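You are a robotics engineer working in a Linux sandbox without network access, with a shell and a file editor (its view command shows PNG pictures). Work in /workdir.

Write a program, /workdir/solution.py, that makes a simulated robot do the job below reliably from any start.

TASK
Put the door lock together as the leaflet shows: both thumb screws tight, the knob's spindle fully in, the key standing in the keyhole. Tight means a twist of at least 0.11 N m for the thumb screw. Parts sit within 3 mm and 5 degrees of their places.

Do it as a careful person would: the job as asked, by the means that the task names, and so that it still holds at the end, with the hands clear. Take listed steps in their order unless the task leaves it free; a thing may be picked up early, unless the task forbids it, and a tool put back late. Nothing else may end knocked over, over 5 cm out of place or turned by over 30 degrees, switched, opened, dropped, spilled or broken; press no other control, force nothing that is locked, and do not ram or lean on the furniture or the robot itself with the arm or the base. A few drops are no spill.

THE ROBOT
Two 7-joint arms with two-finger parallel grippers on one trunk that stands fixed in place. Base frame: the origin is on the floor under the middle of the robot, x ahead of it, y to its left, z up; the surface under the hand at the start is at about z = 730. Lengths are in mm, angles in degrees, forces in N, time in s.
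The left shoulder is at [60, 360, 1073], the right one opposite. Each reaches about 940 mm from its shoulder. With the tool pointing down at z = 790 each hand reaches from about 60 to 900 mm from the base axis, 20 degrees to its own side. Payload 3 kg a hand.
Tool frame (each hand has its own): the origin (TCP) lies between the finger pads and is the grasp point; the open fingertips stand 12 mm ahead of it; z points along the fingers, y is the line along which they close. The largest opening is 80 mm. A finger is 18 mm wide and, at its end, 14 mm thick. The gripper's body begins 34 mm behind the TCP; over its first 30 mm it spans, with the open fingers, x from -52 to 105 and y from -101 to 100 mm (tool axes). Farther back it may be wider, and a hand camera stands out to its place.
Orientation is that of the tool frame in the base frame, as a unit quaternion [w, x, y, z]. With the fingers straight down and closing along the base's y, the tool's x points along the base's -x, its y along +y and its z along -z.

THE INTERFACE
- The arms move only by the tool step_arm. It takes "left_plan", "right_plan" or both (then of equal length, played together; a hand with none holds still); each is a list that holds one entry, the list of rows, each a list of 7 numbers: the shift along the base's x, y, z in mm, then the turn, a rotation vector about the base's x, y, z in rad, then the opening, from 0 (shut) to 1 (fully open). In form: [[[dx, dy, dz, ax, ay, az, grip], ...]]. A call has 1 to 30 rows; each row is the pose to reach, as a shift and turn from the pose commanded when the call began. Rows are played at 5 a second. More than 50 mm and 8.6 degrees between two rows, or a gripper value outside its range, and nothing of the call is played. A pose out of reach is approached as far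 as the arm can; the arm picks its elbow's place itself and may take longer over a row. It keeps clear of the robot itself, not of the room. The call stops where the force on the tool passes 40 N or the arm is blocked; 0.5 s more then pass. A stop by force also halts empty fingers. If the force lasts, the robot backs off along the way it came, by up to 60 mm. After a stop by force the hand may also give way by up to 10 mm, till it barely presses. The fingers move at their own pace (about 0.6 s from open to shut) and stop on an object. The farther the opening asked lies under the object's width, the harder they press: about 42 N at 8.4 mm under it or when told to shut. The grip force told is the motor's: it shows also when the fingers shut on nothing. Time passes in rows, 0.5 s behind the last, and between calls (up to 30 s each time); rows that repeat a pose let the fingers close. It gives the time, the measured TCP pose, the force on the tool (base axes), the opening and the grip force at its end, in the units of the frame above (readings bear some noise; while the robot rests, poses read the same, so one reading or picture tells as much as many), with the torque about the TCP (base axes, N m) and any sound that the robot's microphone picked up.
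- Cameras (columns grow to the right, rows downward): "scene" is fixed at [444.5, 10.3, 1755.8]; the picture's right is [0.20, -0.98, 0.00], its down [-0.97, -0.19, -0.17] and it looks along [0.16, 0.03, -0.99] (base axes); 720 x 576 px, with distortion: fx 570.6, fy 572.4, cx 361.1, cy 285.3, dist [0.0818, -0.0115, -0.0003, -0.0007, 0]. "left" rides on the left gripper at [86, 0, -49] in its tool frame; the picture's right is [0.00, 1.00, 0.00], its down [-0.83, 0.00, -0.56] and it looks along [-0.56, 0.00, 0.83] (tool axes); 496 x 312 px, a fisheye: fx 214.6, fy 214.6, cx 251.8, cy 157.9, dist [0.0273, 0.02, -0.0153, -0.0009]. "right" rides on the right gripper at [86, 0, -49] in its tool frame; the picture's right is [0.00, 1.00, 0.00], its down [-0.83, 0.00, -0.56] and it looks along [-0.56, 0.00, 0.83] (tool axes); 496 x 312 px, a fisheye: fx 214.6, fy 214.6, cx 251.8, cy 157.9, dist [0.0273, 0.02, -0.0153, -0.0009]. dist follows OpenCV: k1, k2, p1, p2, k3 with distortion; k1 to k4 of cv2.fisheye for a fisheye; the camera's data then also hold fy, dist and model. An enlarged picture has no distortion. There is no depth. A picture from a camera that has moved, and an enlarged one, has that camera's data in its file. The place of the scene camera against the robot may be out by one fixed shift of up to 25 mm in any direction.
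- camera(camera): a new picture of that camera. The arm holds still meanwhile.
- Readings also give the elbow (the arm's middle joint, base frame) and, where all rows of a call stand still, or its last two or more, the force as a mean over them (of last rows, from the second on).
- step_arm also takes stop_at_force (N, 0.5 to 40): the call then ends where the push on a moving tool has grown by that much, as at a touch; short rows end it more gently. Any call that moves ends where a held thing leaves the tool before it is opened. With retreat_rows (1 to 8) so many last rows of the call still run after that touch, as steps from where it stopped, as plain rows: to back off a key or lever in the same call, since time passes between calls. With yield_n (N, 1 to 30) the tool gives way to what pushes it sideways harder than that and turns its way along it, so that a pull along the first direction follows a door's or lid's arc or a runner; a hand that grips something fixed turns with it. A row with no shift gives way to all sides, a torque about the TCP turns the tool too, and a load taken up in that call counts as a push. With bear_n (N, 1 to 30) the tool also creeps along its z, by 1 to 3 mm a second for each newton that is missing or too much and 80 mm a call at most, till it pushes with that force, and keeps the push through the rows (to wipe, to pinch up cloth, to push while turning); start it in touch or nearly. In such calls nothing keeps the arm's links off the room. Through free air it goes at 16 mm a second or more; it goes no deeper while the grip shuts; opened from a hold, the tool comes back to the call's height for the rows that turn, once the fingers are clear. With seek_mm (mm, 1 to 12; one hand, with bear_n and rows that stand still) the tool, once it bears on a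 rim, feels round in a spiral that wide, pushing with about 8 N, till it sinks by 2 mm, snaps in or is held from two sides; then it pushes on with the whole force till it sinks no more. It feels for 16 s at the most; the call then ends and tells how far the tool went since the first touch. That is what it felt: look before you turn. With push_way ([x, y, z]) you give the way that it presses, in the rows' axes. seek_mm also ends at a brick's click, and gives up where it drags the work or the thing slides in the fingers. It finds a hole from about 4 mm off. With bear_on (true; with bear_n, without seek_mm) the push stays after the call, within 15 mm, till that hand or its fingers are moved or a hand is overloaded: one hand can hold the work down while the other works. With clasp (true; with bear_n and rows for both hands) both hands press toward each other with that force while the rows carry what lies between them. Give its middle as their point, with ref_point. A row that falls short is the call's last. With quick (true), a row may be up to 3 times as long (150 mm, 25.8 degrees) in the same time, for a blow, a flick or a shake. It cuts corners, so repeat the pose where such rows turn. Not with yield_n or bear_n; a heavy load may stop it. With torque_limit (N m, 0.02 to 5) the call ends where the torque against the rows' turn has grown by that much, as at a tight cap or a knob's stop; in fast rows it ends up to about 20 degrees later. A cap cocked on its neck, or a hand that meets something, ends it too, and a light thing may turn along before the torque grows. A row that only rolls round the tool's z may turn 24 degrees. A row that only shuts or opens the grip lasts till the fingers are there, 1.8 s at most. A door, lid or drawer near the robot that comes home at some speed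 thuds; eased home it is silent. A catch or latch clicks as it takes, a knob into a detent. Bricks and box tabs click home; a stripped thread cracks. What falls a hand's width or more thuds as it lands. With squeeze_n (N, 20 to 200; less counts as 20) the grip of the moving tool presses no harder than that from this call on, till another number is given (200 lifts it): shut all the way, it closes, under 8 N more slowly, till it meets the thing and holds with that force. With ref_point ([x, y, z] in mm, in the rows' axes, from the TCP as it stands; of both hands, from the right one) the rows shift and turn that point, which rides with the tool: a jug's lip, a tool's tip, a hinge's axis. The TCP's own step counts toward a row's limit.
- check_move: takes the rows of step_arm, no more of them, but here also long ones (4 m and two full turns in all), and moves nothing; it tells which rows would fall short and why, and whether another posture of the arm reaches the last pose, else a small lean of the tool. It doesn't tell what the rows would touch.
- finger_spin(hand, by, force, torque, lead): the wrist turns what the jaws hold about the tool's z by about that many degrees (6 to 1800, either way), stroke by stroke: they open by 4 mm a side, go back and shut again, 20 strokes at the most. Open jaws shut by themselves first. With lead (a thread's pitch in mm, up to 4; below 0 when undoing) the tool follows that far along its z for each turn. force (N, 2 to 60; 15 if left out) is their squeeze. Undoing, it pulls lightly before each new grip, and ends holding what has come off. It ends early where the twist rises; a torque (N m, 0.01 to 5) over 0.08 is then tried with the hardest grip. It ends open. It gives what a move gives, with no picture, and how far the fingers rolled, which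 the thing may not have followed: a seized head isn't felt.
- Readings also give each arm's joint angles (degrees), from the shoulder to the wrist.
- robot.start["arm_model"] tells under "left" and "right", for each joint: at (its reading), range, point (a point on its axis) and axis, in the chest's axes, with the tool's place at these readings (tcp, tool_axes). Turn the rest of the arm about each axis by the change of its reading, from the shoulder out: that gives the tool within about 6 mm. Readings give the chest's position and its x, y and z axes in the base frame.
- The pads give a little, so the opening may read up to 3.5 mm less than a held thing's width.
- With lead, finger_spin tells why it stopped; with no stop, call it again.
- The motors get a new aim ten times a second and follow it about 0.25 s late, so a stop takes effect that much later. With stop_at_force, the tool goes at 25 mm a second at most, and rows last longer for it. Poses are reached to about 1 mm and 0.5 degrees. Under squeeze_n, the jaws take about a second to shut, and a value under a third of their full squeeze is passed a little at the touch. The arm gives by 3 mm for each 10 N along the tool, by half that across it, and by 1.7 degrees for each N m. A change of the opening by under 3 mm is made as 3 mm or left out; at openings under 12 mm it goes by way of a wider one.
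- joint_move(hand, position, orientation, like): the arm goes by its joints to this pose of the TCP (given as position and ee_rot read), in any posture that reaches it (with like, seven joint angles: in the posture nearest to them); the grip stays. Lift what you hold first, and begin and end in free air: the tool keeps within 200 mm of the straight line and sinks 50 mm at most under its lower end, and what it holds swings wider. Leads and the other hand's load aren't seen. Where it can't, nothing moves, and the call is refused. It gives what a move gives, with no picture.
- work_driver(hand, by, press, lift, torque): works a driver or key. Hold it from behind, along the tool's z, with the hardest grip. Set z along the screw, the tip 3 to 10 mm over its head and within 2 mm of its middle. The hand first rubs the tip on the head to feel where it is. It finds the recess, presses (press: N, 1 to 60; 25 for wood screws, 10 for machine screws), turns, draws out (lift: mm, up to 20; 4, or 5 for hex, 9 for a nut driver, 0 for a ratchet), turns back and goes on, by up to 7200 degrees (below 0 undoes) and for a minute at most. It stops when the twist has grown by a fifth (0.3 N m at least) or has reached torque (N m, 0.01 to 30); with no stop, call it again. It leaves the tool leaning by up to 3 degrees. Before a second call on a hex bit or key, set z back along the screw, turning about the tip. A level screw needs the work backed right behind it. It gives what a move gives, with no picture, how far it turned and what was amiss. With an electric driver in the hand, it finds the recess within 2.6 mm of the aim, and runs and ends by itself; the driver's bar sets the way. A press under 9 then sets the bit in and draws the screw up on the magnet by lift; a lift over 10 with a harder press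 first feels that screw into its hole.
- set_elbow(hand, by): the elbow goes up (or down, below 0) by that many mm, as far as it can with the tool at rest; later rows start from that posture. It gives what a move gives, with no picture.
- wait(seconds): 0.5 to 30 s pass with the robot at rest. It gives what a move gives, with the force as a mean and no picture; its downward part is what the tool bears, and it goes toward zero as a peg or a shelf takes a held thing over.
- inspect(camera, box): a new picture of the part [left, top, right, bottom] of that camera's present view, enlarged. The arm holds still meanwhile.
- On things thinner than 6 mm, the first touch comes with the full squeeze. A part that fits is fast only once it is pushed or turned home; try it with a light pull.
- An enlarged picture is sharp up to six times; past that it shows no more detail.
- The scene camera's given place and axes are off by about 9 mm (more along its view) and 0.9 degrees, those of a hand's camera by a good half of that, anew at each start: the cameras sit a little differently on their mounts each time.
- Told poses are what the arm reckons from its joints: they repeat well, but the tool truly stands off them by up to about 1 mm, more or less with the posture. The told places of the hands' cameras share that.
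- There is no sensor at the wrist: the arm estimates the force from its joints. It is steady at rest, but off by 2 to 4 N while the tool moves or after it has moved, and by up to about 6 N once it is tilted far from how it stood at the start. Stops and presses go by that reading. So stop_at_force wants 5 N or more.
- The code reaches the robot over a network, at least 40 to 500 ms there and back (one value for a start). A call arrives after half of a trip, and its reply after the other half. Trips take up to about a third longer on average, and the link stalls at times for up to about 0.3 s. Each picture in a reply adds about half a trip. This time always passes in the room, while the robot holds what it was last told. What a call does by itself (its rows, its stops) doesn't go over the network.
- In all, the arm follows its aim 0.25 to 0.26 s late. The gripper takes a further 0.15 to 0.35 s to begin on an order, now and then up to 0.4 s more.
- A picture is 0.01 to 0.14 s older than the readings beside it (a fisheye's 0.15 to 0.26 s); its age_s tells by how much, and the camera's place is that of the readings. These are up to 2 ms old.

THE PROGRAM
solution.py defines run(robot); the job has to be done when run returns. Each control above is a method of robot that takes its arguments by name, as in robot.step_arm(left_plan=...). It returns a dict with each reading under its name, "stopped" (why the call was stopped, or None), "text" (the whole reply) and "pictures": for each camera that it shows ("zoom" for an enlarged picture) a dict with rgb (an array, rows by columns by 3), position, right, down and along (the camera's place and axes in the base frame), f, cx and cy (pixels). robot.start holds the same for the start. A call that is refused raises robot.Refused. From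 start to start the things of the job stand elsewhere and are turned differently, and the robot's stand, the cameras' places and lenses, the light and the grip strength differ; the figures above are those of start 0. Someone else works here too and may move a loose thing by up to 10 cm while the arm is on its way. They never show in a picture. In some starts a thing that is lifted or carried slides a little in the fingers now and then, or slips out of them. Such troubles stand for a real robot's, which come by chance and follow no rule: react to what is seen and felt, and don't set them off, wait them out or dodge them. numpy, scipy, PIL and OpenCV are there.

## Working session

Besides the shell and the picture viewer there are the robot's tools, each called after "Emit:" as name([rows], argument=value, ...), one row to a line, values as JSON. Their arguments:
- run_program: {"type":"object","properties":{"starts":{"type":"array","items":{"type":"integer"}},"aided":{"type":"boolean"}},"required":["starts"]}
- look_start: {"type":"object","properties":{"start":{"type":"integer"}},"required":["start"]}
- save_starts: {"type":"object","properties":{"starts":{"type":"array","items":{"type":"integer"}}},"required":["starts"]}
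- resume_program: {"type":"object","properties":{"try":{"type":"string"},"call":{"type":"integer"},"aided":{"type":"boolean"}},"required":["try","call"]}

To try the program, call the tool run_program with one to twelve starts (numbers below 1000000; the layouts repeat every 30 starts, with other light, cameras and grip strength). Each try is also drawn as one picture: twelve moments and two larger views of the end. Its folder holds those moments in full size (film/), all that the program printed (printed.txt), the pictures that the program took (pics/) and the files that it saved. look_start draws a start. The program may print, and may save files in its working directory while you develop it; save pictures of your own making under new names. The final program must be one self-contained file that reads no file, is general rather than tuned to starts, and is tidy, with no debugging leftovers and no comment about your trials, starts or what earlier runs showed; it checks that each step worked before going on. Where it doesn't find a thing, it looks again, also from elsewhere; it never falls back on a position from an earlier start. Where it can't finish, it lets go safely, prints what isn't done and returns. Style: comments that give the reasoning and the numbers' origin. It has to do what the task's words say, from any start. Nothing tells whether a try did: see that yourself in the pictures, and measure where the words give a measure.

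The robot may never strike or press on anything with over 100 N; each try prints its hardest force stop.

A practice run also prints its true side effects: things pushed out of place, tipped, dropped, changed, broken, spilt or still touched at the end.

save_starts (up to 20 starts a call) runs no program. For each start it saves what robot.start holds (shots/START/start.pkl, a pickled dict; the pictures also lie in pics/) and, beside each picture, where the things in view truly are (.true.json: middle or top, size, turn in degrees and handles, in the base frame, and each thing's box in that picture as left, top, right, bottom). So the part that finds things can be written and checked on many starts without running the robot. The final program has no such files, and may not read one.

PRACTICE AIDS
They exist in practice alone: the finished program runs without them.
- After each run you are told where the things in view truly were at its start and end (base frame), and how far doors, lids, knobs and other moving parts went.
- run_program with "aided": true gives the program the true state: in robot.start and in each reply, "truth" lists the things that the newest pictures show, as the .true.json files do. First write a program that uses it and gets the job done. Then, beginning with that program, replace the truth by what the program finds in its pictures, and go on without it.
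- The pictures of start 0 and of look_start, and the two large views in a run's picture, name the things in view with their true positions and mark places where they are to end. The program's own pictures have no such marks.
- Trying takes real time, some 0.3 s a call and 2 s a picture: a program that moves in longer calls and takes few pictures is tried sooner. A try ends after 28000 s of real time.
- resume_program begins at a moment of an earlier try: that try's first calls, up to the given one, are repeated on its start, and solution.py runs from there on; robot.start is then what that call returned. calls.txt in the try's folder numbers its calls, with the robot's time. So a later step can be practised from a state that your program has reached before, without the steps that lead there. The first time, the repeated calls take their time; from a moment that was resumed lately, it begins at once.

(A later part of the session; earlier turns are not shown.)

Emit:
run_program(starts=[240,251,262,273,284,295,306,317], aided=false)

```text
start 240: the program ran to its end; ended at 1421 s after 645 calls; force stops 1, the hardest at 40 N; side effects: none; picture: runs/048_start240/film.png
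truly, at the start (base frame, mm): lock case middle [726.0, 135.0, 742.0], turned -68.0 degrees; dead bolt middle [623.0, 333.0, 737.0], turned -72.0 degrees; latch bolt middle [714.0, 416.0, 737.0], turned 72.0 degrees; square-holed follower middle [616.0, 204.0, 739.0], turned 152.0 degrees; latch spring middle [756.0, -12.0, 737.0], turned 150.0 degrees; lock lever middle [829.0, 402.0, 751.0], turned -4.0 degrees; lock lever middle [825.0, 347.0, 751.0], turned -4.0 degrees; lock lever middle [822.0, 293.0, 751.0], turned -4.0 degrees; lock cover middle [792.0, -136.0, 755.0], turned 177.0 degrees; door knob middle [570.0, -193.0, 767.0], turned -126.0 degrees; iron key middle [649.0, -187.0, 774.0], turned -90.0 degrees; thumb screw middle [648.0, -97.0, 767.0], turned -90.0 degrees; thumb screw middle [648.0, -142.0, 767.0], turned -90.0 degrees; screw holder middle [649.0, -172.0, 748.0], turned -90.0 degrees; cover holder middle [775.0, -149.0, 739.0], turned -78.0 degrees
truly, at the end (base frame, mm): lock case middle [645.0, 76.0, 742.0], turned 120.0 degrees; dead bolt middle [644.0, 108.0, 740.0], turned 120.0 degrees; latch bolt middle [609.0, 74.0, 740.0], turned 120.0 degrees; square-holed follower middle [646.0, 34.0, 742.0], turned 123.0 degrees; latch spring middle [620.0, 83.0, 740.0], turned 122.0 degrees; lock lever middle [652.0, 90.0, 740.0], turned 121.0 degrees; lock lever middle [652.0, 90.0, 737.0], turned 121.0 degrees; lock lever middle [652.0, 90.0, 743.0], turned 120.0 degrees; lock cover middle [645.0, 76.0, 758.0], turned 120.0 degrees; door knob middle [649.0, 38.0, 773.0], turned 31.0 degrees; iron key middle [671.0, 100.0, 771.0], turned 122.0 degrees; thumb screw middle [606.0, 123.0, 754.0], turned 179.0 degrees; thumb screw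 middle [707.0, 42.0, 754.0], turned 147.0 degrees
Trying again: something lies where the cover was to go.
The lock is put together.

start 251: the program ran to its end; ended at 1182 s after 570 calls; force stops 0; side effects: none; picture: runs/048_start251/film.png
truly, at the start (base frame, mm): lock case middle [671.0, 79.0, 742.0], turned 60.0 degrees; dead bolt middle [570.0, 367.0, 737.0], turned 38.0 degrees; latch bolt middle [655.0, 345.0, 737.0], turned -90.0 degrees; square-holed follower middle [787.0, 0.0, 739.0], turned 15.0 degrees; latch spring middle [586.0, -291.0, 737.0], turned 171.0 degrees; lock lever middle [791.0, 419.0, 751.0], turned 1.0 degrees; lock lever middle [791.0, 364.0, 751.0], turned 1.0 degrees; lock lever middle [792.0, 309.0, 751.0], turned 1.0 degrees; lock cover middle [791.0, -265.0, 748.0], turned 51.0 degrees; door knob middle [582.0, -349.0, 767.0], turned 89.0 degrees; iron key middle [640.0, -156.0, 774.0], turned -87.0 degrees; thumb screw middle [636.0, -66.0, 767.0], turned -87.0 degrees; thumb screw middle [638.0, -111.0, 767.0], turned -87.0 degrees; screw holder middle [640.0, -141.0, 748.0], turned -87.0 degrees; lever holder middle [795.0, 364.0, 740.0], turned -89.0 degrees; cover holder middle [764.0, -165.0, 739.0], turned -85.0 degrees
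truly, at the end (base frame, mm): lock case middle [646.0, 77.0, 742.0], turned 120.0 degrees; dead bolt middle [645.0, 109.0, 740.0], turned 121.0 degrees; latch bolt middle [610.0, 75.0, 740.0], turned 120.0 degrees; square-holed follower middle [647.0, 35.0, 742.0], turned 121.0 degrees; latch spring middle [622.0, 84.0, 740.0], turned 120.0 degrees; lock lever middle [653.0, 90.0, 737.0], turned 121.0 degrees; lock lever middle [653.0, 90.0, 743.0], turned 121.0 degrees; lock lever middle [653.0, 90.0, 740.0], turned 121.0 degrees; lock cover middle [647.0, 76.0, 758.0], turned 120.0 degrees; door knob middle [652.0, 38.0, 773.0], turned -150.0 degrees; iron key middle [671.0, 100.0, 771.0], turned 120.0 degrees; thumb screw middle [607.0, 123.0, 754.0], turned 126.0 degrees; thumb screw middle [709.0, 43.0, 754.0], turned 152.0 degrees
Trying again: the follower is not where it was.
The lock is put together.

start 262: the program ran to its end; ended at 1051 s after 629 calls; force stops 0; side effects: none; picture: runs/048_start262/film.png
truly, at the start (base frame, mm): lock case middle [716.0, -83.0, 742.0], turned -69.0 degrees; dead bolt middle [579.0, -27.0, 737.0], turned -81.0 degrees; latch bolt middle [631.0, 125.0, 737.0], turned -31.0 degrees; square-holed follower middle [570.0, -128.0, 739.0], turned -150.0 degrees; latch spring middle [851.0, -248.0, 737.0], turned -64.0 degrees; lock lever middle [783.0, 225.0, 751.0], turned -5.0 degrees; lock lever middle [779.0, 170.0, 751.0], turned -5.0 degrees; lock lever middle [774.0, 115.0, 751.0], turned -5.0 degrees; lock cover middle [779.0, -333.0, 755.0], turned 163.0 degrees; door knob middle [547.0, -311.0, 767.0], turned -161.0 degrees; iron key middle [637.0, -375.0, 774.0], turned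 -88.0 degrees; thumb screw middle [634.0, -285.0, 767.0], turned -88.0 degrees; thumb screw middle [636.0, -330.0, 767.0], turned -88.0 degrees; screw holder middle [637.0, -360.0, 748.0], turned -88.0 degrees; cover holder middle [767.0, -291.0, 739.0], turned -94.0 degrees; lever holder middle [782.0, 170.0, 740.0], turned -95.0 degrees
truly, at the end (base frame, mm): lock case middle [670.0, -45.0, 742.0], turned -150.0 degrees; dead bolt middle [638.0, -46.0, 740.0], turned -150.0 degrees; latch bolt middle [672.0, -80.0, 740.0], turned -150.0 degrees; square-holed follower middle [711.0, -44.0, 742.0], turned -150.0 degrees; lock lever middle [656.0, -38.0, 737.0], turned -149.0 degrees; lock lever middle [656.0, -38.0, 740.0], turned -149.0 degrees; lock lever middle [656.0, -38.0, 743.0], turned -151.0 degrees; lock cover middle [670.0, -45.0, 758.0], turned -150.0 degrees; door knob middle [708.0, -40.0, 773.0], turned 29.0 degrees; iron key middle [647.0, -20.0, 771.0], turned -151.0 degrees; thumb screw middle [623.0, -84.0, 754.0], turned -153.0 degrees; thumb screw middle [703.0, 17.0, 754.0], turned -151.0 degrees; screw holder middle [637.0, -360.0, 748.0], turned -88.0 degrees
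The lock is put together.

start 273: the program ran to its end; ended at 1007 s after 634 calls; force stops 0; side effects: none; picture: runs/048_start273/film.png
truly, at the start (base frame, mm): lock case middle [728.0, 76.0, 742.0], turned -2.0 degrees; dead bolt middle [644.0, 469.0, 737.0], turned -39.0 degrees; latch bolt middle [603.0, 21.0, 737.0], turned 84.0 degrees; square-holed follower middle [648.0, 335.0, 739.0], turned 119.0 degrees; latch spring middle [568.0, 269.0, 737.0], turned 79.0 degrees; lock lever middle [781.0, 307.0, 751.0], turned -13.0 degrees; lock lever middle [769.0, 253.0, 751.0], turned -13.0 degrees; lock lever middle [757.0, 200.0, 751.0], turned -13.0 degrees; lock cover middle [763.0, -267.0, 737.0], turned -4.0 degrees; door knob middle [685.0, -395.0, 767.0], turned 60.0 degrees; iron key middle [626.0, -227.0, 774.0], turned -82.0 degrees; thumb screw middle [614.0, -138.0, 767.0], turned -82.0 degrees; thumb screw middle [620.0, -182.0, 767.0], turned -82.0 degrees; screw holder middle [624.0, -212.0, 748.0], turned -82.0 degrees; cover holder middle [791.0, -138.0, 739.0], turned -107.0 degrees; lever holder middle [772.0, 253.0, 740.0], turned -103.0 degrees
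truly, at the end (base frame, mm): lock case middle [708.0, 2.0, 742.0], turned -120.0 degrees; dead bolt middle [680.0, -16.0, 740.0], turned -120.0 degrees; latch bolt middle [728.0, -27.0, 740.0], turned -120.0 degrees; square-holed follower middle [743.0, 24.0, 742.0], turned -120.0 degrees; latch spring middle [713.0, -23.0, 740.0], turned -120.0 degrees; lock lever middle [692.0, 1.0, 737.0], turned -119.0 degrees; lock lever middle [692.0, 1.0, 740.0], turned -119.0 degrees; lock lever middle [692.0, 1.0, 743.0], turned -119.0 degrees; lock cover middle [707.0, 2.0, 758.0], turned -120.0 degrees; door knob middle [739.0, 26.0, 773.0], turned 60.0 degrees; iron key middle [675.0, 12.0, 771.0], turned -120.0 degrees; thumb screw middle [687.0, -55.0, 754.0], turned -121.0 degrees; thumb screw middle [705.0, 73.0, 754.0], turned -115.0 degrees; screw holder middle [624.0, -212.0, 748.0], turned -82.0 degrees
The lock is put together.

start 284: the program ran to its end; ended at 1038 s after 570 calls; force stops 0; side effects: none; picture: runs/048_start284/film.png
truly, at the start (base frame, mm): lock case middle [688.0, 19.0, 742.0], turned 4.0 degrees; dead bolt middle [605.0, 130.0, 737.0], turned 7.0 degrees; latch bolt middle [784.0, -137.0, 737.0], turned -112.0 degrees; square-holed follower middle [608.0, -87.0, 739.0], turned -180.0 degrees; latch spring middle [564.0, -96.0, 737.0], turned 86.0 degrees; lock lever middle [832.0, 264.0, 751.0], turned -15.0 degrees; lock lever middle [818.0, 211.0, 751.0], turned -15.0 degrees; lock lever middle [804.0, 158.0, 751.0], turned -15.0 degrees; lock cover middle [769.0, -346.0, 755.0], turned -80.0 degrees; door knob middle [611.0, -486.0, 767.0], turned 24.0 degrees; iron key middle [639.0, -343.0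, 774.0], turned -87.0 degrees; thumb screw middle [634.0, -253.0, 767.0], turned -87.0 degrees; thumb screw middle [636.0, -298.0, 767.0], turned -87.0 degrees; screw holder middle [638.0, -328.0, 748.0], turned -87.0 degrees; cover holder middle [789.0, -312.0, 739.0], turned -113.0 degrees; lever holder middle [821.0, 210.0, 740.0], turned -105.0 degrees
truly, at the end (base frame, mm): lock case middle [683.0, 14.0, 742.0], turned -119.0 degrees; dead bolt middle [657.0, -3.0, 740.0], turned -119.0 degrees; latch bolt middle [704.0, -16.0, 740.0], turned -120.0 degrees; square-holed follower middle [719.0, 35.0, 742.0], turned -119.0 degrees; latch spring middle [689.0, -10.0, 740.0], turned -119.0 degrees; lock lever middle [668.0, 13.0, 740.0], turned -119.0 degrees; lock lever middle [668.0, 13.0, 743.0], turned -119.0 degrees; lock lever middle [668.0, 13.0, 737.0], turned -119.0 degrees; lock cover middle [683.0, 14.0, 758.0], turned -119.0 degrees; door knob middle [714.0, 38.0, 773.0], turned -119.0 degrees; iron key middle [650.0, 23.0, 771.0], turned -119.0 degrees; thumb screw middle [663.0, -43.0, 754.0], turned -55.0 degrees; thumb screw middle [681.0, 85.0, 754.0], turned -51.0 degrees; screw holder middle [637.0, -327.0, 748.0], turned -87.0 degrees
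The lock is put together.

start 295: the program ran to its end; ended at 1372 s after 829 calls; force stops 0; side effects: none; picture: runs/048_start295/film.png
truly, at the start (base frame, mm): lock case middle [679.0, 146.0, 742.0], turned -85.0 degrees; dead bolt middle [728.0, 326.0, 737.0], turned -95.0 degrees; latch bolt middle [772.0, 135.0, 737.0], turned -90.0 degrees; square-holed follower middle [577.0, 37.0, 739.0], turned 154.0 degrees; latch spring middle [851.0, 269.0, 737.0], turned -143.0 degrees; lock lever middle [839.0, 467.0, 751.0], turned -10.0 degrees; lock lever middle [829.0, 413.0, 751.0], turned -10.0 degrees; lock lever middle [819.0, 359.0, 751.0], turned -10.0 degrees; lock cover middle [749.0, -155.0, 750.0], turned -98.0 degrees; door knob middle [845.0, 86.0, 767.0], turned -101.0 degrees; iron key middle [632.0, -148.0, 774.0], turned -89.0 degrees; thumb screw middle [630.0, -58.0, 767.0], turned -89.0 degrees; thumb screw middle [631.0, -103.0, 767.0], turned -89.0 degrees; screw holder middle [631.0, -133.0, 748.0], turned -89.0 degrees; lever holder middle [832.0, 412.0, 740.0], turned -100.0 degrees; cover holder middle [754.0, -72.0, 739.0], turned -86.0 degrees
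truly, at the end (base frame, mm): lock case middle [622.0, 122.0, 742.0], turned -60.0 degrees; dead bolt middle [623.0, 89.0, 740.0], turned -59.0 degrees; latch bolt middle [657.0, 124.0, 740.0], turned -60.0 degrees; square-holed follower middle [621.0, 163.0, 742.0], turned -60.0 degrees; latch spring middle [646.0, 115.0, 740.0], turned -59.0 degrees; lock lever middle [615.0, 108.0, 743.0], turned -61.0 degrees; lock lever middle [614.0, 108.0, 740.0], turned -61.0 degrees; lock lever middle [615.0, 108.0, 737.0], turned -61.0 degrees; lock cover middle [622.0, 122.0, 758.0], turned -60.0 degrees; door knob middle [617.0, 160.0, 773.0], turned -151.0 degrees; iron key middle [597.0, 98.0, 771.0], turned -60.0 degrees; thumb screw middle [661.0, 75.0, 754.0], turned -47.0 degrees; thumb screw middle [560.0, 155.0, 754.0], turned -62.0 degrees
Trying again: the left hand did not get where it was sent (stopped in row 6 (left hand): the held thing left the tool; the commanded pose is now the measured one).
Trying again: the right hand did not get where it was sent (stopped in row 5 (right hand): the held thing left the tool; the commanded pose is now the measured one).
Trying again: the left hand did not get where it was sent (stopped in row 5 (left hand): the held thing left the tool; the commanded pose is now the measured one).
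The lock is put together.

start 306: the program ran to its end; ended at 1331 s after 701 calls; force stops 0; side effects: none; picture: runs/048_start306/film.png
truly, at the start (base frame, mm): lock case middle [731.0, 51.0, 742.0], turned -114.0 degrees; dead bolt middle [553.0, 227.0, 737.0], turned 102.0 degrees; latch bolt middle [617.0, 302.0, 737.0], turned 89.0 degrees; square-holed follower middle [718.0, 436.0, 739.0], turned -150.0 degrees; latch spring middle [675.0, 187.0, 737.0], turned 28.0 degrees; lock lever middle [823.0, 317.0, 751.0], turned -14.0 degrees; lock lever middle [810.0, 264.0, 751.0], turned -14.0 degrees; lock lever middle [797.0, 211.0, 751.0], turned -14.0 degrees; lock cover middle [825.0, -192.0, 754.0], turned -88.0 degrees; door knob middle [590.0, -308.0, 767.0], turned -62.0 degrees; iron key middle [650.0, -176.0, 774.0], turned -77.0 degrees; thumb screw middle [629.0, -88.0, 767.0], turned -77.0 degrees; thumb screw middle [639.0, -132.0, 767.0], turned -77.0 degrees; screw holder middle [646.0, -161.0, 748.0], turned -77.0 degrees; cover holder middle [778.0, -163.0, 739.0], turned -78.0 degrees; lever holder middle [813.0, 263.0, 740.0], turned -104.0 degrees
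truly, at the end (base frame, mm): lock case middle [658.0, 62.0, 742.0], turned -90.0 degrees; dead bolt middle [644.0, 33.0, 740.0], turned -91.0 degrees; latch bolt middle [691.0, 45.0, 740.0], turned -91.0 degrees; square-holed follower middle [679.0, 98.0, 742.0], turned -90.0 degrees; latch spring middle [676.0, 43.0, 740.0], turned -91.0 degrees; lock lever middle [646.0, 54.0, 737.0], turned -90.0 degrees; lock lever middle [645.0, 53.0, 740.0], turned -90.0 degrees; lock lever middle [646.0, 53.0, 743.0], turned -89.0 degrees; lock cover middle [658.0, 62.0, 758.0], turned -91.0 degrees; door knob middle [674.0, 98.0, 773.0], turned -180.0 degrees; iron key middle [625.0, 54.0, 771.0], turned -89.0 degrees; thumb screw middle [669.0, 2.0, 754.0], turned -93.0 degrees; thumb screw middle [622.0, 122.0, 754.0], turned -94.0 degrees
Trying again: the right hand did not get where it was sent (stopped in row 7 (right hand): the held thing left the tool; the commanded pose is now the measured one).
The lock is put together.

start 317: the program ran to its end; ended at 1333 s after 654 calls; force stops 0; side effects: none; picture: runs/048_start317/film.png
truly, at the start (base frame, mm): lock case middle [756.0, -6.0, 742.0], turned 5.0 degrees; dead bolt middle [659.0, 110.0, 737.0], turned 179.0 degrees; latch bolt middle [643.0, 227.0, 737.0], turned -100.0 degrees; square-holed follower middle [865.0, 302.0, 739.0], turned -108.0 degrees; latch spring middle [535.0, 204.0, 737.0], turned 62.0 degrees; lock lever middle [797.0, 215.0, 751.0], turned 4.0 degrees; lock lever middle [801.0, 160.0, 751.0], turned 4.0 degrees; lock lever middle [804.0, 105.0, 751.0], turned 4.0 degrees; lock cover middle [794.0, -209.0, 755.0], turned -14.0 degrees; door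 knob middle [588.0, -405.0, 767.0], turned -140.0 degrees; iron key middle [574.0, -238.0, 774.0], turned -90.0 degrees; thumb screw middle [574.0, -148.0, 767.0], turned -90.0 degrees; thumb screw middle [574.0, -193.0, 767.0], turned -90.0 degrees; screw holder middle [574.0, -223.0, 748.0], turned -90.0 degrees; lever holder middle [804.0, 161.0, 740.0], turned -86.0 degrees; cover holder middle [785.0, -161.0, 739.0], turned -116.0 degrees
truly, at the end (base frame, mm): lock case middle [682.0, -28.0, 742.0], turned -150.0 degrees; dead bolt middle [651.0, -30.0, 740.0], turned -150.0 degrees; latch bolt middle [685.0, -64.0, 740.0], turned -150.0 degrees; square-holed follower middle [723.0, -27.0, 742.0], turned -150.0 degrees; latch spring middle [675.0, -52.0, 740.0], turned -151.0 degrees; lock lever middle [668.0, -21.0, 737.0], turned -151.0 degrees; lock lever middle [668.0, -21.0, 740.0], turned -150.0 degrees; lock lever middle [669.0, -21.0, 743.0], turned -149.0 degrees; lock cover middle [682.0, -28.0, 758.0], turned -150.0 degrees; door knob middle [721.0, -23.0, 773.0], turned 30.0 degrees; iron key middle [659.0, -3.0, 771.0], turned -150.0 degrees; thumb screw middle [636.0, -67.0, 754.0], turned -146.0 degrees; thumb screw middle [716.0, 34.0, 754.0], turned -155.0 degrees; screw holder middle [575.0, -223.0, 748.0], turned -90.0 degrees
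The lock is put together.
```

```bash
cd /workdir; cp -r dev dev_bak15 2>/dev/null; grep -v '  fit' runs/048_start240/log.txt | cut -c1-260 | head -60; grep -h straighten runs/048_*/log.txt; grep -n "force" runs/048_start240/log.txt | grep -v "as much as" | cut -c1-260
```

```text
[140s c67] calibrated right shift [0.04 0.14 0.16] bias [ 0.38  0.   -0.38] [-1.66 -3.44 -4.38 -0.27  0.03 -0.21] [726.07 135.27 729.11] -68.0 True
[163s c75] calibrated left shift [-0.08  0.01 -0.48] bias [0.58 0.64 0.73] [-3.09 -4.19  2.72 -0.27 -0.05 -0.02] [726.2  135.75 730.39] -67.8 True
[218s c98] found [('leaflet', [1008.0, 59.0, 862.0], 2), ('case', [726.0, 136.0, 743.0], -68), ('cover', [794.0, -136.0, 753.0], 177), ('screw holder', [650.0, -172.0, 748.0], -90), ('thumb screw', [649.0, -97.0, 767.0], -90), ('thumb screw', [649.0, -142.0, 7
[218s c98] workplace [648.  75.] 120 []
[218s c98] == case right cost 1.3 at [726. 136. 743.] tilt 0 grasp [  0.  -53.6  19. ] [  0.   0.   0. 180.] 11.8 0 wind 4
[239s c114]   held [0. 0. 0. 0. 0. 0.] None
[239s c114] set_down case [648.  75. 730.] tilt 0
[252s c120]   held [0. 0. 0. 0. 0. 0.] None
[262s c128] ## checkpoint 0 call 128
[262s c128] == dead bolt left cost 6.0 at [624. 333. 737.] tilt 0 grasp [41.1 -0.  16.5] [ 0. -0.  0. 90.] 46.8 0 wind 38
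[286s c140] insert dead bolt
[296s c144]   held [ 27.62 -12.95  43.36   0.01  -0.01   0.36] None
[300s c149]   held [ 27.67 -13.52  28.36   0.13  -0.07  -0.26] None
[306s c152]   ! step_arm {'stop_at_force': 7} stopped in row 8 (left hand): the force on the tool changed by as much as was asked
[310s c153]   ! step_arm {'bear_n': 7, 'seek_mm': 2, 'push_way': [0, 0, -1]} the left tool went since the first touch: [-0.3, 0.0, -18.0] | stopped in row 2 (left hand): it sank and bears again, or is held from two sides; the commanded pose is now the measured
[310s c155]   held [ 27.84 -12.95   2.77   0.15   0.11  -0.18] stopped in row 2 (left hand): it sank and bears again, or is held from two sides; the commanded pose is now the measured one
[317s c163] seated dead bolt [-1.05 -0.24 -0.04 -0.05  0.1   0.16]
[317s c163] ## checkpoint 1 call 163
[317s c163] == lever left cost 3.6 at [826. 348. 751.] tilt 0 grasp [47.  -0.  10.8] [  0.   0.   0. 180.] 30.8 2.5 wind 68
[338s c172] insert lever
[345s c174]   held [-18.18 -12.88  43.45  -0.12   0.04  -0.03] None
[349s c178]   held [-17.58 -14.01  27.92  -0.04   0.13   0.07] None
[354s c182]   held [-18.   -12.57   8.59   0.22  -0.06  -0.69] None
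[360s c189] seated lever [ 0.21  0.3   0.34  0.03  0.05 -0.55]
[360s c189] ## checkpoint 2 call 189
[360s c189] == lever left cost 5.8 at [829. 402. 751.] tilt 0 grasp [47.  -0.  10.8] [  0.   0.   0. 180.] 30.8 2.5 wind 38
[383s c198] insert lever
[390s c200]   held [-18.03 -12.96  43.5    0.01  -0.13  -0.35] None
[394s c204]   held [-18.2  -12.57  28.71  -0.27   0.31   0.09] None
[399s c208]   held [-18.87 -13.26  11.54   0.18   0.34   0.31] None
[405s c215] seated lever [-0.17 -0.23  0.61  0.01  0.02  0.65]
[405s c215] ## checkpoint 3 call 215
[405s c215] == lever left cost 8.5 at [822. 293. 751.] tilt 0 grasp [44.5   0.   13.69] [ -0. -30.  -0. 180.] 30.8 2.5 wind 40
[424s c224] insert lever
[435s c227]   held [-18.74 -13.05  43.31  -0.29   0.06   0.04] None
[438s c230]   held [-18.48 -13.1   28.34  -0.26   0.13  -0.02] None
[442s c234]   held [-18.22 -12.72  14.58   0.5    0.05   0.05] None
[448s c240] seated lever [ 0.35 -0.15  0.38  0.03  0.16 -1.28]
[448s c240] ## checkpoint 4 call 240
[448s c240] == latch bolt left cost 4.5 at [715. 417. 737.] tilt 0 grasp [36.  -0.  13.5] [  0.   0.   0. 180.] 31.0 0 wind 18
[465s c249] insert latch bolt
[470s c251]   held [52.45 34.07 37.85  0.06 -2.15 -0.26] None
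[473s c254]   held [52.52 34.44 24.73 -0.2   0.17  0.1 ] None
[480s c258]   held [51.49 33.41  3.14  0.33 -0.25 -0.34] None
[486s c264] seated latch bolt [-0.39 -0.09  0.6  -0.11 -0.09 -0.22]
[486s c264] ## checkpoint 5 call 264
[486s c264] == follower left cost 2.0 at [617. 205. 739.] tilt 0 grasp [-0.  -0.  24.3] [ 0. -0.  0. 30.] 26.8 0 wind 41
[504s c273] insert follower
[508s c275]   held [-36.46  14.81  25.6   -0.1    0.16   0.32] None
[513s c281]   held [-36.08  15.44  10.93  -0.08   0.03  -0.12] None
[518s c287]   held [-36.31  14.91   3.07   0.06  -0.2   -0.2 ] None
[518s c291] straighten follower -0.2
[526s c298] seated follower [-0.22  0.64  0.2   0.05 -0.01 -0.08]
[526s c298] ## checkpoint 6 call 298
[526s c298] == spring right cost 5.4 at [757. -12. 736.] tilt 0 grasp [-0.  -0.  21.5] [ 0. -0.  0. 22.] 21.3 3 wind 8
[535s c299] unwind left 267
[540s c300] unwound 6
[557s c309] insert spring
[561s c311]   held [11.98 11.57 43.18  0.06 -0.04  0.1 ] None
[566s c317]   held [12.12 11.94 28.99  0.21 -0.22 -0.28] None
[518s c291] straighten follower -0.2
[573s c327] straighten spring 0.4
[571s c317] straighten follower 0.1
[608s c350] straighten spring -0.1
[443s c357] straighten follower -0.3
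[506s c405] straighten spring 0.2
[435s c359] straighten follower 0.3
[473s c397] straighten spring -0.3
[440s c315] straighten follower -0.1
[475s c348] straighten spring -0.2
[492s c424] straighten follower 0.0
[555s c477] straighten spring 0.5
[506s c347] straighten follower -0.4
[549s c382] straighten spring -0.1
[612s c371] straighten follower 0.0
[665s c406] straighten spring -0.3
672:[908s c516]   ! step_arm {'bear_n': 7, 'seek_mm': 2, 'push_way': [0, 0, -1]} the left tool went since the first touch: [0.4, -1.2, -3.5] | stops so far: 1, the hardest at 40 N | stopped in row 2 (left hand): the force on the tool passed its limit at 40 N (
675:[908s c517]   held [58.9  10.85 20.29  0.13 -0.02 60.1 ] stopped in row 2 (left hand): the force on the tool passed its limit at 40 N (the readings are from after the stop); the commanded pose is now the measured one
690:[928s c533]   ! step_arm {'stop_at_force': 7} stops so far: 1, the hardest at 40 N
707:[1106s c545]   ! step_arm {'stop_at_force': 7} stops so far: 1, the hardest at 40 N
744:[1147s c574]   ! step_arm {'stop_at_force': 7} stops so far: 1, the hardest at 40 N
760:[1323s c589]   ! step_arm {'stop_at_force': 7} stops so far: 1, the hardest at 40 N
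783:[1350s c604]   ! step_arm {'stop_at_force': 7} stops so far: 1, the hardest at 40 N
806:[1378s c622]   ! step_arm {'stop_at_force': 7} stops so far: 1, the hardest at 40 N
827:[1407s c636]   ! step_arm {'stop_at_force': 7} stops so far: 1, the hardest at 40 N
```

View /workdir/runs/048_start240/film.png

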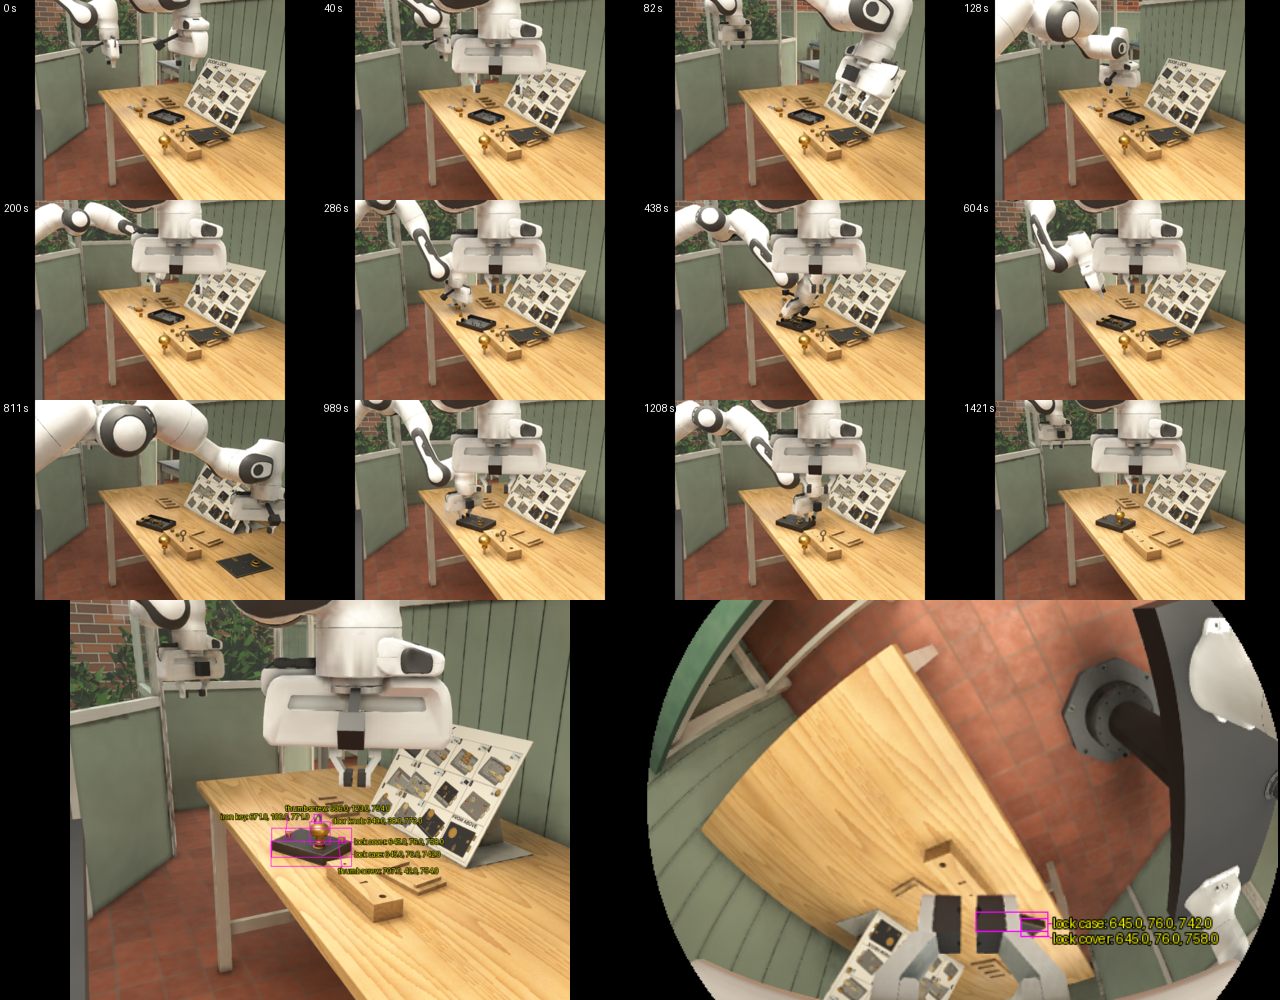

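```bash
cd /workdir; sed -n '/checkpoint 7/,/checkpoint 9/p' runs/048_start240/log.txt | grep -v 'cover  v3' | cut -c1-330
```

```text
[603s c342] ## checkpoint 7 call 342
[603s c342] == cover right cost 7.0 at [ 794. -136.  753.] tilt 1 grasp [-35.54  16.24  20.22] [ -14.    6.    0. -113.] 34.2 0.5 wind 3
[613s c343] unwind left 104
[615s c344] unwound 4
[619s c349]   fit 363 cover  v4 n3316 s0.81 d [-1.49  0.8  -0.13 -0.13 -1.05 -0.2 ] sd [0.11 0.09 0.13 0.11 0.17 0.09]
[624s c354]   fit 364 cover  v8 n6359 s0.79 d [ 0.   -0.04  0.25 -0.06  0.03 -0.01] sd [0.08 0.07 0.07 0.07 0.08 0.07]
[634s c362]   fit 365 cover hand v4 n2914 s0.72 d [-0.11  0.05 -0.08  0.13 -0.24  0.11] sd [0.2  0.19 0.15 0.12 0.09 0.14]
[634s c362]   fit 366 cover hand v4 n2908 s0.82 d [-0.01  0.15 -0.13  0.23 -0.12  0.07] sd [0.18 0.19 0.14 0.1  0.07 0.13]
[634s c362] set_down cover [ 790. -242.  730.] tilt 0
[640s c367]   fit 367 cover hand v4 n2898 s0.72 d [-0.01 -0.    0.02  0.06 -0.04  0.04] sd [0.2  0.19 0.16 0.12 0.09 0.15]
[640s c367]   fit 368 cover hand v4 n2900 s0.81 d [ 0.09  0.05 -0.04  0.15  0.07 -0.  ] sd [0.18 0.19 0.14 0.1  0.07 0.13]
[646s c369]   ! step_arm {'stop_at_force': 7} stopped in row 5 (right hand): the force on the tool changed by as much as was asked
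[646s c369] TROUBLE something lies where the cover was to go
[648s c374]   fit 369 cover hand v4 n2923 s0.24 d [ 0.68 -0.16  0.91  0.56 -3.26 -2.16] sd [0.29 0.25 0.26 0.18 0.21 0.23]
[648s c374]   fit 370 cover hand v4 n2971 s0.74 d [  0.57  -0.14   0.42  -0.86 -10.14   0.62] sd [0.21 0.21 0.17 0.12 0.1  0.18]
[648s c374]   fit 371 cover hand v4 n2972 s0.79 d [ 0.07  0.06 -0.04  0.01 -0.2   0.13] sd [0.14 0.14 0.11 0.09 0.07 0.1 ]
[648s c374] set_down cover [ 790. -362.  730.] tilt 0
[654s c380]   fit 372 cover hand v5 n3202 s0.78 d [ 0.03  0.05  0.03  0.56 -0.18  0.28] sd [0.14 0.14 0.12 0.09 0.08 0.1 ]
[654s c380]   fit 373 cover hand v5 n3175 s0.80 d [-0.11  0.1   0.25  0.53  0.07  0.13] sd [0.16 0.16 0.15 0.1  0.08 0.11]
[665s c384] find again case [648.68  77.77 742.49]
[681s c390]   fit 374 case  v2 n1533 s0.83 d [ 0.    0.07  0.14  0.01  0.01 -0.01] sd [0.08 0.1  0.19 0.18 0.19 0.08]
[681s c390] found again case [648.68  77.84 742.63] tilt 0
[681s c390] find again cover [ 790.   -362.    736.65]
[687s c391] unwind left 119
[690s c392] unwound 6
[705s c399]   fit 415 cover  v1 n1139 s0.52 d [-0.03  0.02  0.02 -0.   -0.03 -0.01] sd [0.2  0.18 0.33 0.19 0.18 0.15]
[705s c399]   fit 416 cover  v1 n1182 s0.50 d [ 0.03  0.05  0.05 -0.    0.03 -0.02] sd [0.18 0.17 0.34 0.19 0.18 0.15]
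[705s c399]   fit 417 cover  v1 n1198 s0.56 d [-0.   -0.04 -0.07 -0.   -0.01  0.02] sd [0.17 0.18 0.32 0.19 0.19 0.14]
[705s c399] examined cover [ 790.   -362.    736.65] -> [ 790.17 -363.11  736.57] tilt 2 s 0.53
[752s c420]   fit 458 cover  v1 n1145 s0.51 d [-0.14 -0.   -0.03 -0.   -0.02  0.01] sd [0.21 0.18 0.33 0.19 0.18 0.15]
[752s c420]   fit 459 cover  v1 n1194 s0.49 d [-0.07  0.07  0.07 -0.    0.02 -0.01] sd [0.19 0.17 0.34 0.19 0.19 0.15]
[752s c420]   fit 460 cover  v1 n1196 s0.51 d [-0.07 -0.02 -0.04 -0.   -0.    0.04] sd [0.18 0.19 0.33 0.19 0.19 0.15]
[752s c420] examined cover [ 790.   -362.    736.65] -> [ 790.24 -362.86  736.86] tilt 2 s 0.5
[776s c427]   fit 501 cover  v1 n1060 s0.45 d [-0.08  0.08 -0.09  0.01  0.04 -0.01] sd [0.24 0.19 0.33 0.19 0.18 0.16]
[776s c427]   fit 502 cover  v1 n1224 s0.44 d [ 0.16  0.11 -0.09 -0.01 -0.02 -0.01] sd [0.21 0.17 0.33 0.2  0.19 0.15]
[776s c427]   fit 503 cover  v1 n1196 s0.52 d [ 0.03 -0.11 -0.06  0.01  0.   -0.02] sd [0.18 0.18 0.33 0.19 0.19 0.14]
[776s c427] examined cover [ 764.   -362.    745.65] -> [ 789.99 -363.64  738.2 ] tilt 2 s 0.47
[800s c434]   fit 544 cover  v1 n1206 s0.59 d [ 0.01  0.05  0.01  0.01 -0.01  0.02] sd [0.15 0.18 0.32 0.19 0.18 0.14]
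[800s c434]   fit 545 cover  v1 n1136 s0.49 d [ 0.05  0.   -0.    0.    0.03  0.01] sd [0.2  0.18 0.33 0.19 0.18 0.15]
[800s c434]   fit 546 cover  v1 n1284 s0.53 d [ 0.03 -0.02 -0.09 -0.   -0.01  0.02] sd [0.19 0.16 0.34 0.19 0.19 0.14]
[800s c434] examined cover [ 806.   -338.    758.65] -> [ 789.89 -363.11  736.88] tilt 2 s 0.54
[800s c434] found again cover [ 789.89 -363.11  736.88] tilt 2
[800s c434] == cover right cost 0.0 at [ 790. -363.  737.] tilt 2 grasp [-36.05  15.05  18.3 ] [  -0.    0.    0. -113.] 34.2 0 wind 14
[811s c439]   fit 547 cover  v4 n3315 s0.85 d [ 0.03  0.29 -1.5   0.57 -1.62  0.18] sd [0.11 0.08 0.16 0.14 0.19 0.08]
[816s c444]   fit 548 cover  v8 n6305 s0.82 d [-0.04  0.06 -0.02 -0.03 -0.13 -0.03] sd [0.08 0.06 0.08 0.08 0.1  0.06]
[826s c453]   fit 549 cover hand v5 n3171 s0.83 d [-0.41  0.1  -0.08  0.23 -0.13  0.12] sd [0.12 0.13 0.1  0.07 0.07 0.09]
[826s c453]   fit 550 cover hand v5 n3163 s0.75 d [-0.45 -0.04  0.07  0.05 -0.21  0.18] sd [0.16 0.17 0.13 0.1  0.09 0.12]
[826s c453] insert cover
[835s c459]   fit 551 cover hand v5 n3182 s0.82 d [-0.04  0.02 -0.07  0.05 -0.02  0.01] sd [0.13 0.13 0.1  0.07 0.07 0.09]
[835s c459]   fit 552 cover hand v5 n3179 s0.80 d [-0.06  0.01 -0.    0.04  0.06 -0.06] sd [0.15 0.15 0.12 0.09 0.09 0.1 ]
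[835s c459]   held [ 0.34  0.09 43.44  0.05  0.07  0.11] None
[835s c463]   fit 553 case  v4 n881 s0.58 d [ 0.17 -0.11 -0.51  0.02 -0.01 -0.06] sd [0.13 0.18 0.32 0.14 0.14 0.12]
[835s c463]   fit 554 case  v4 n887 s0.55 d [ 0.05 -0.27 -0.06  0.   -0.   -0.14] sd [0.13 0.15 0.22 0.04 0.04 0.09]
[842s c469]   fit 555 cover hand v5 n3181 s0.82 d [ 0.01  0.   -0.07  0.04 -0.02  0.01] sd [0.13 0.13 0.1  0.07 0.07 0.09]
[842s c469]   fit 556 cover hand v5 n3177 s0.78 d [ 0.07 -0.   -0.05  0.07  0.03 -0.09] sd [0.17 0.15 0.13 0.1  0.09 0.12]
[842s c469]   held [ 0.35  0.53 27.94 -0.25  0.01  0.14] None
[842s c473]   fit 557 case  v4 n785 s0.67 d [-0.12 -0.16 -0.03 -0.    0.01 -0.04] sd [0.13 0.18 0.22 0.1  0.1  0.11]
[842s c473]   fit 558 case  v4 n783 s0.66 d [-0.08 -0.05 -0.03  0.   -0.   -0.05] sd [0.08 0.1  0.1  0.03 0.03 0.06]
[850s c479]   fit 559 cover hand v5 n2999 s0.81 d [-0.02  0.02 -0.09  0.06 -0.01  0.02] sd [0.12 0.13 0.1  0.07 0.07 0.09]
[850s c479]   fit 560 cover hand v5 n3073 s0.82 d [-0.03 -0.02 -0.08  0.04  0.02  0.  ] sd [0.13 0.13 0.1  0.08 0.07 0.09]
[850s c479]   held [ 0.37 -0.43 20.45 -0.08 -0.26 -0.34] None
[850s c483]   fit 561 case  v4 n526 s0.74 d [-0.18  0.07 -0.03 -0.01  0.02 -0.23] sd [0.13 0.29 0.28 0.1  0.1  0.09]
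[850s c483]   fit 562 case  v4 n529 s0.72 d [-0.09 -0.03  0.    0.    0.   -0.15] sd [0.09 0.14 0.11 0.03 0.03 0.07]
[861s c487]   fit 563 case  v2 n360 s0.85 d [-0.13 -0.14 -0.31  0.   -0.01  0.17] sd [0.15 0.2  0.31 0.1  0.09 0.08]
[861s c487]   fit 564 case  v2 n363 s0.83 d [-0.21 -0.14 -0.09 -0.   -0.    0.13] sd [0.09 0.12 0.14 0.03 0.03 0.07]
[861s c491]   fit 565 cover  v4 n2952 s0.71 d [ 0.58  0.17 -0.02 -0.12 -0.42 -0.49] sd [0.12 0.16 0.14 0.16 0.13 0.1 ]
[861s c491] seated cover [-0.18 -0.62 -0.02 -0.31  0.31 -0.49]
[861s c491] ## checkpoint 8 call 491
[861s c491] == thumb screw left cost 0.0 at [649. -97. 767.] tilt 0 grasp [-0.  0. 23.] [ 0. -0.  0.  0.] 25.1 0 wind 6
[874s c494]   fit 566 thumb screw  v1 n165 s0.91 d [-0.05  0.77  0.01  0.01 -0.    0.03] sd [0.1  0.35 0.65 0.29 0.29 2.63]
[876s c496]   fit 567 thumb screw  v2 n377 s0.87 d [-0.08  0.46  1.05  0.01  0.01 -0.02] sd [0.08 0.21 0.25 0.29 0.29 1.43]
[886s c502]   fit 568 thumb screw hand v1 n260 s0.82 d [-0.15 -0.05  0.01  0.03  0.13  0.01] sd [0.38 0.13 0.25 0.51 0.75 1.19]
[886s c502]   fit 569 thumb screw hand v1 n256 s0.83 d [-0.83 -0.01  0.43 -0.08  0.03  0.02] sd [0.71 0.12 0.45 0.77 0.8  3.6 ]
[886s c502] insert thumb screw
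[892s c504]   fit 570 thumb screw hand v1 n255 s0.91 d [-0.08 -0.03  0.08  0.08  0.08  0.01] sd [0.38 0.12 0.24 0.48 0.67 1.19]
[892s c504]   fit 571 thumb screw hand v1 n251 s0.92 d [-0.56  0.01  0.36  0.18 -0.06 -0.18] sd [0.69 0.13 0.43 0.69 0.74 3.59]
[892s c504]   held [60.23 10.96 42.08 -0.02  0.01 60.39] None
[892s c508]   fit 572 cover  v4 n3545 s0.92 d [-0.01  0.19  0.74 -0.03 -0.06  0.32] sd [0.06 0.07 0.07 0.07 0.08 0.06]
[892s c508]   fit 573 cover  v4 n3544 s0.90 d [ 0.02  0.09  0.68 -0.01 -0.01  0.28] sd [0.05 0.08 0.07 0.04 0.04 0.06]
[897s c510]   fit 574 thumb screw hand v1 n255 s0.92 d [-0.09  0.01  0.05  0.05  0.02  0.  ] sd [0.37 0.12 0.24 0.48 0.65 1.19]
[897s c510]   fit 575 thumb screw hand v1 n251 s0.93 d [-0.61  0.05  0.36  0.09 -0.21 -0.  ] sd [0.66 0.12 0.42 0.68 0.72 3.58]
[897s c510]   held [60.18 10.63 27.73 -0.11 -0.08 59.57] None
[897s c514]   fit 576 cover  v4 n3089 s0.90 d [ 0.06  0.1   0.33 -0.01 -0.02  0.01] sd [0.06 0.08 0.08 0.06 0.08 0.06]
[897s c514]   fit 577 cover  v4 n3096 s0.88 d [ 0.03  0.03  0.19 -0.01  0.    0.  ] sd [0.05 0.06 0.06 0.03 0.03 0.05]
[903s c515]   ! step_arm {'stop_at_force': 7} stopped in row 6 (left hand): the force on the tool changed by as much as was asked
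[908s c516]   ! step_arm {'bear_n': 7, 'seek_mm': 2, 'push_way': [0, 0, -1]} the left tool went since the first touch: [0.4, -1.2, -3.5] | stops so far: 1, the hardest at 40 N | stopped in row 2 (left hand): the force on the tool passed its limit at 40 N (the readings are from after the stop); the commanded pose is now the measu
[908s c517]   fit 578 thumb screw hand v1 n222 s0.93 d [-0.21  0.06 -0.27 -0.16 -0.19  0.  ] sd [0.38 0.12 0.24 0.49 0.74 1.19]
[908s c517]   fit 579 thumb screw hand v1 n217 s0.93 d [-0.44  0.06 -0.15 -0.5  -0.47  0.02] sd [0.78 0.12 0.47 0.7  0.93 3.54]
[908s c517]   held [58.9  10.85 20.29  0.13 -0.02 60.1 ] stopped in row 2 (left hand): the force on the tool passed its limit at 40 N (the readings are from after the stop); the commanded pose is now the measured one
[908s c521]   fit 580 cover  v4 n2877 s0.90 d [-0.47 -1.65 -0.19  0.01 -0.03  1.2 ] sd [0.06 0.07 0.07 0.07 0.08 0.07]
[908s c521]   fit 581 cover  v4 n2874 s0.86 d [-0.46 -1.59 -0.11  0.   -0.    1.08] sd [0.07 0.08 0.07 0.03 0.03 0.08]
[913s c522]   ! step_arm {'squeeze_n': 200} stops so far: 1, the hardest at 40 N
[915s c523]   ! step_arm {} stops so far: 1, the hardest at 40 N
[915s c527]   fit 582 cover  v4 n3566 s0.92 d [ 0.03 -0.11 -0.19 -0.01  0.01  0.01] sd [0.06 0.07 0.07 0.07 0.07 0.06]
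[915s c527]   fit 583 cover  v4 n3568 s0.92 d [ 0.03 -0.08 -0.13  0.   -0.    0.  ] sd [0.05 0.06 0.06 0.03 0.03 0.05]
[915s c528]   fit 584 thumb screw  v1 n205 s0.90 d [ 0.6   0.75  0.39 -0.14  0.17  0.09] sd [0.57 0.13 0.52 0.76 0.78 2.71]
[915s c528] seated thumb screw [-0.59 -0.71  0.39  0.14 -0.17  0.09]
[923s c529]   ! step_arm {} stops so far: 1, the hardest at 40 N
[923s c530]   fit 585 cover  v1 n1240 s0.81 d [ 0.39 -0.18 -0.05  0.03  0.01 -0.02] sd [0.17 0.21 0.18 0.09 0.09 0.13]
[923s c530]   fit 586 cover  v1 n1237 s0.81 d [ 0.33 -0.15 -0.    0.    0.   -0.03] sd [0.14 0.16 0.11 0.03 0.03 0.13]
[923s c531]   fit 587 thumb screw  v1 n211 s0.90 d [-0.04  0.6   0.94 -0.01 -0.01 -0.  ] sd [0.27 0.09 0.27 0.29 0.29 0.1 ]
[923s c531] screw 19.24 [648.42  75.85] 121.0
[926s c532]   ! step_arm {} stops so far: 1, the hardest at 40 N
[928s c533]   ! step_arm {'stop_at_force': 7} stops so far: 1, the hardest at 40 N
[989s c534]   keys ['stopped', 'text', 't', 'chest position', 'chest axes', 'stops so far', 'fingers rolled', 'strokes', 'pictures']
[989s c534]   ! finger_spin {'hand': 'left', 'by': 900.0, 'lead': 0.8, 'torque': 0.13} stops so far: 1, the hardest at 40 N | fingers rolled: 900.0 | strokes: 7
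[1050s c535]   ! finger_spin {'hand': 'left', 'by': 900.0, 'lead': 0.8, 'torque': 0.13} stops so far: 1, the hardest at 40 N | fingers rolled: 900.0 | strokes: 7
[1092s c536]   ! finger_spin {'hand': 'left', 'by': 694.4224082697906, 'lead': 0.8, 'torque': 0.13} stops so far: 1, the hardest at 40 N | fingers rolled: 354.0 | strokes: 6 | stopped: the twist at the wrist rose to the torque asked for
[1094s c537]   ! step_arm {} stops so far: 1, the hardest at 40 N
[1094s c538]   fit 588 cover  v1 n1169 s0.80 d [-1.24  0.36 -0.1   0.03  0.03  0.55] sd [0.16 0.21 0.17 0.09 0.09 0.13]
[1094s c538]   fit 589 cover  v1 n1173 s0.75 d [-1.13  0.28 -0.07 -0.    0.    0.45] sd [0.14 0.17 0.12 0.03 0.03 0.14]
[1094s c539]   fit 590 thumb screw  v1 n204 s0.93 d [-0.11  0.23 -4.55 -0.   -0.03 -0.  ] sd [0.28 0.09 0.28 0.29 0.29 0.1 ]
[1094s c539] screw 14.7 [647.16  76.21] 121.6
[1094s c539] ## checkpoint 9 call 539
```

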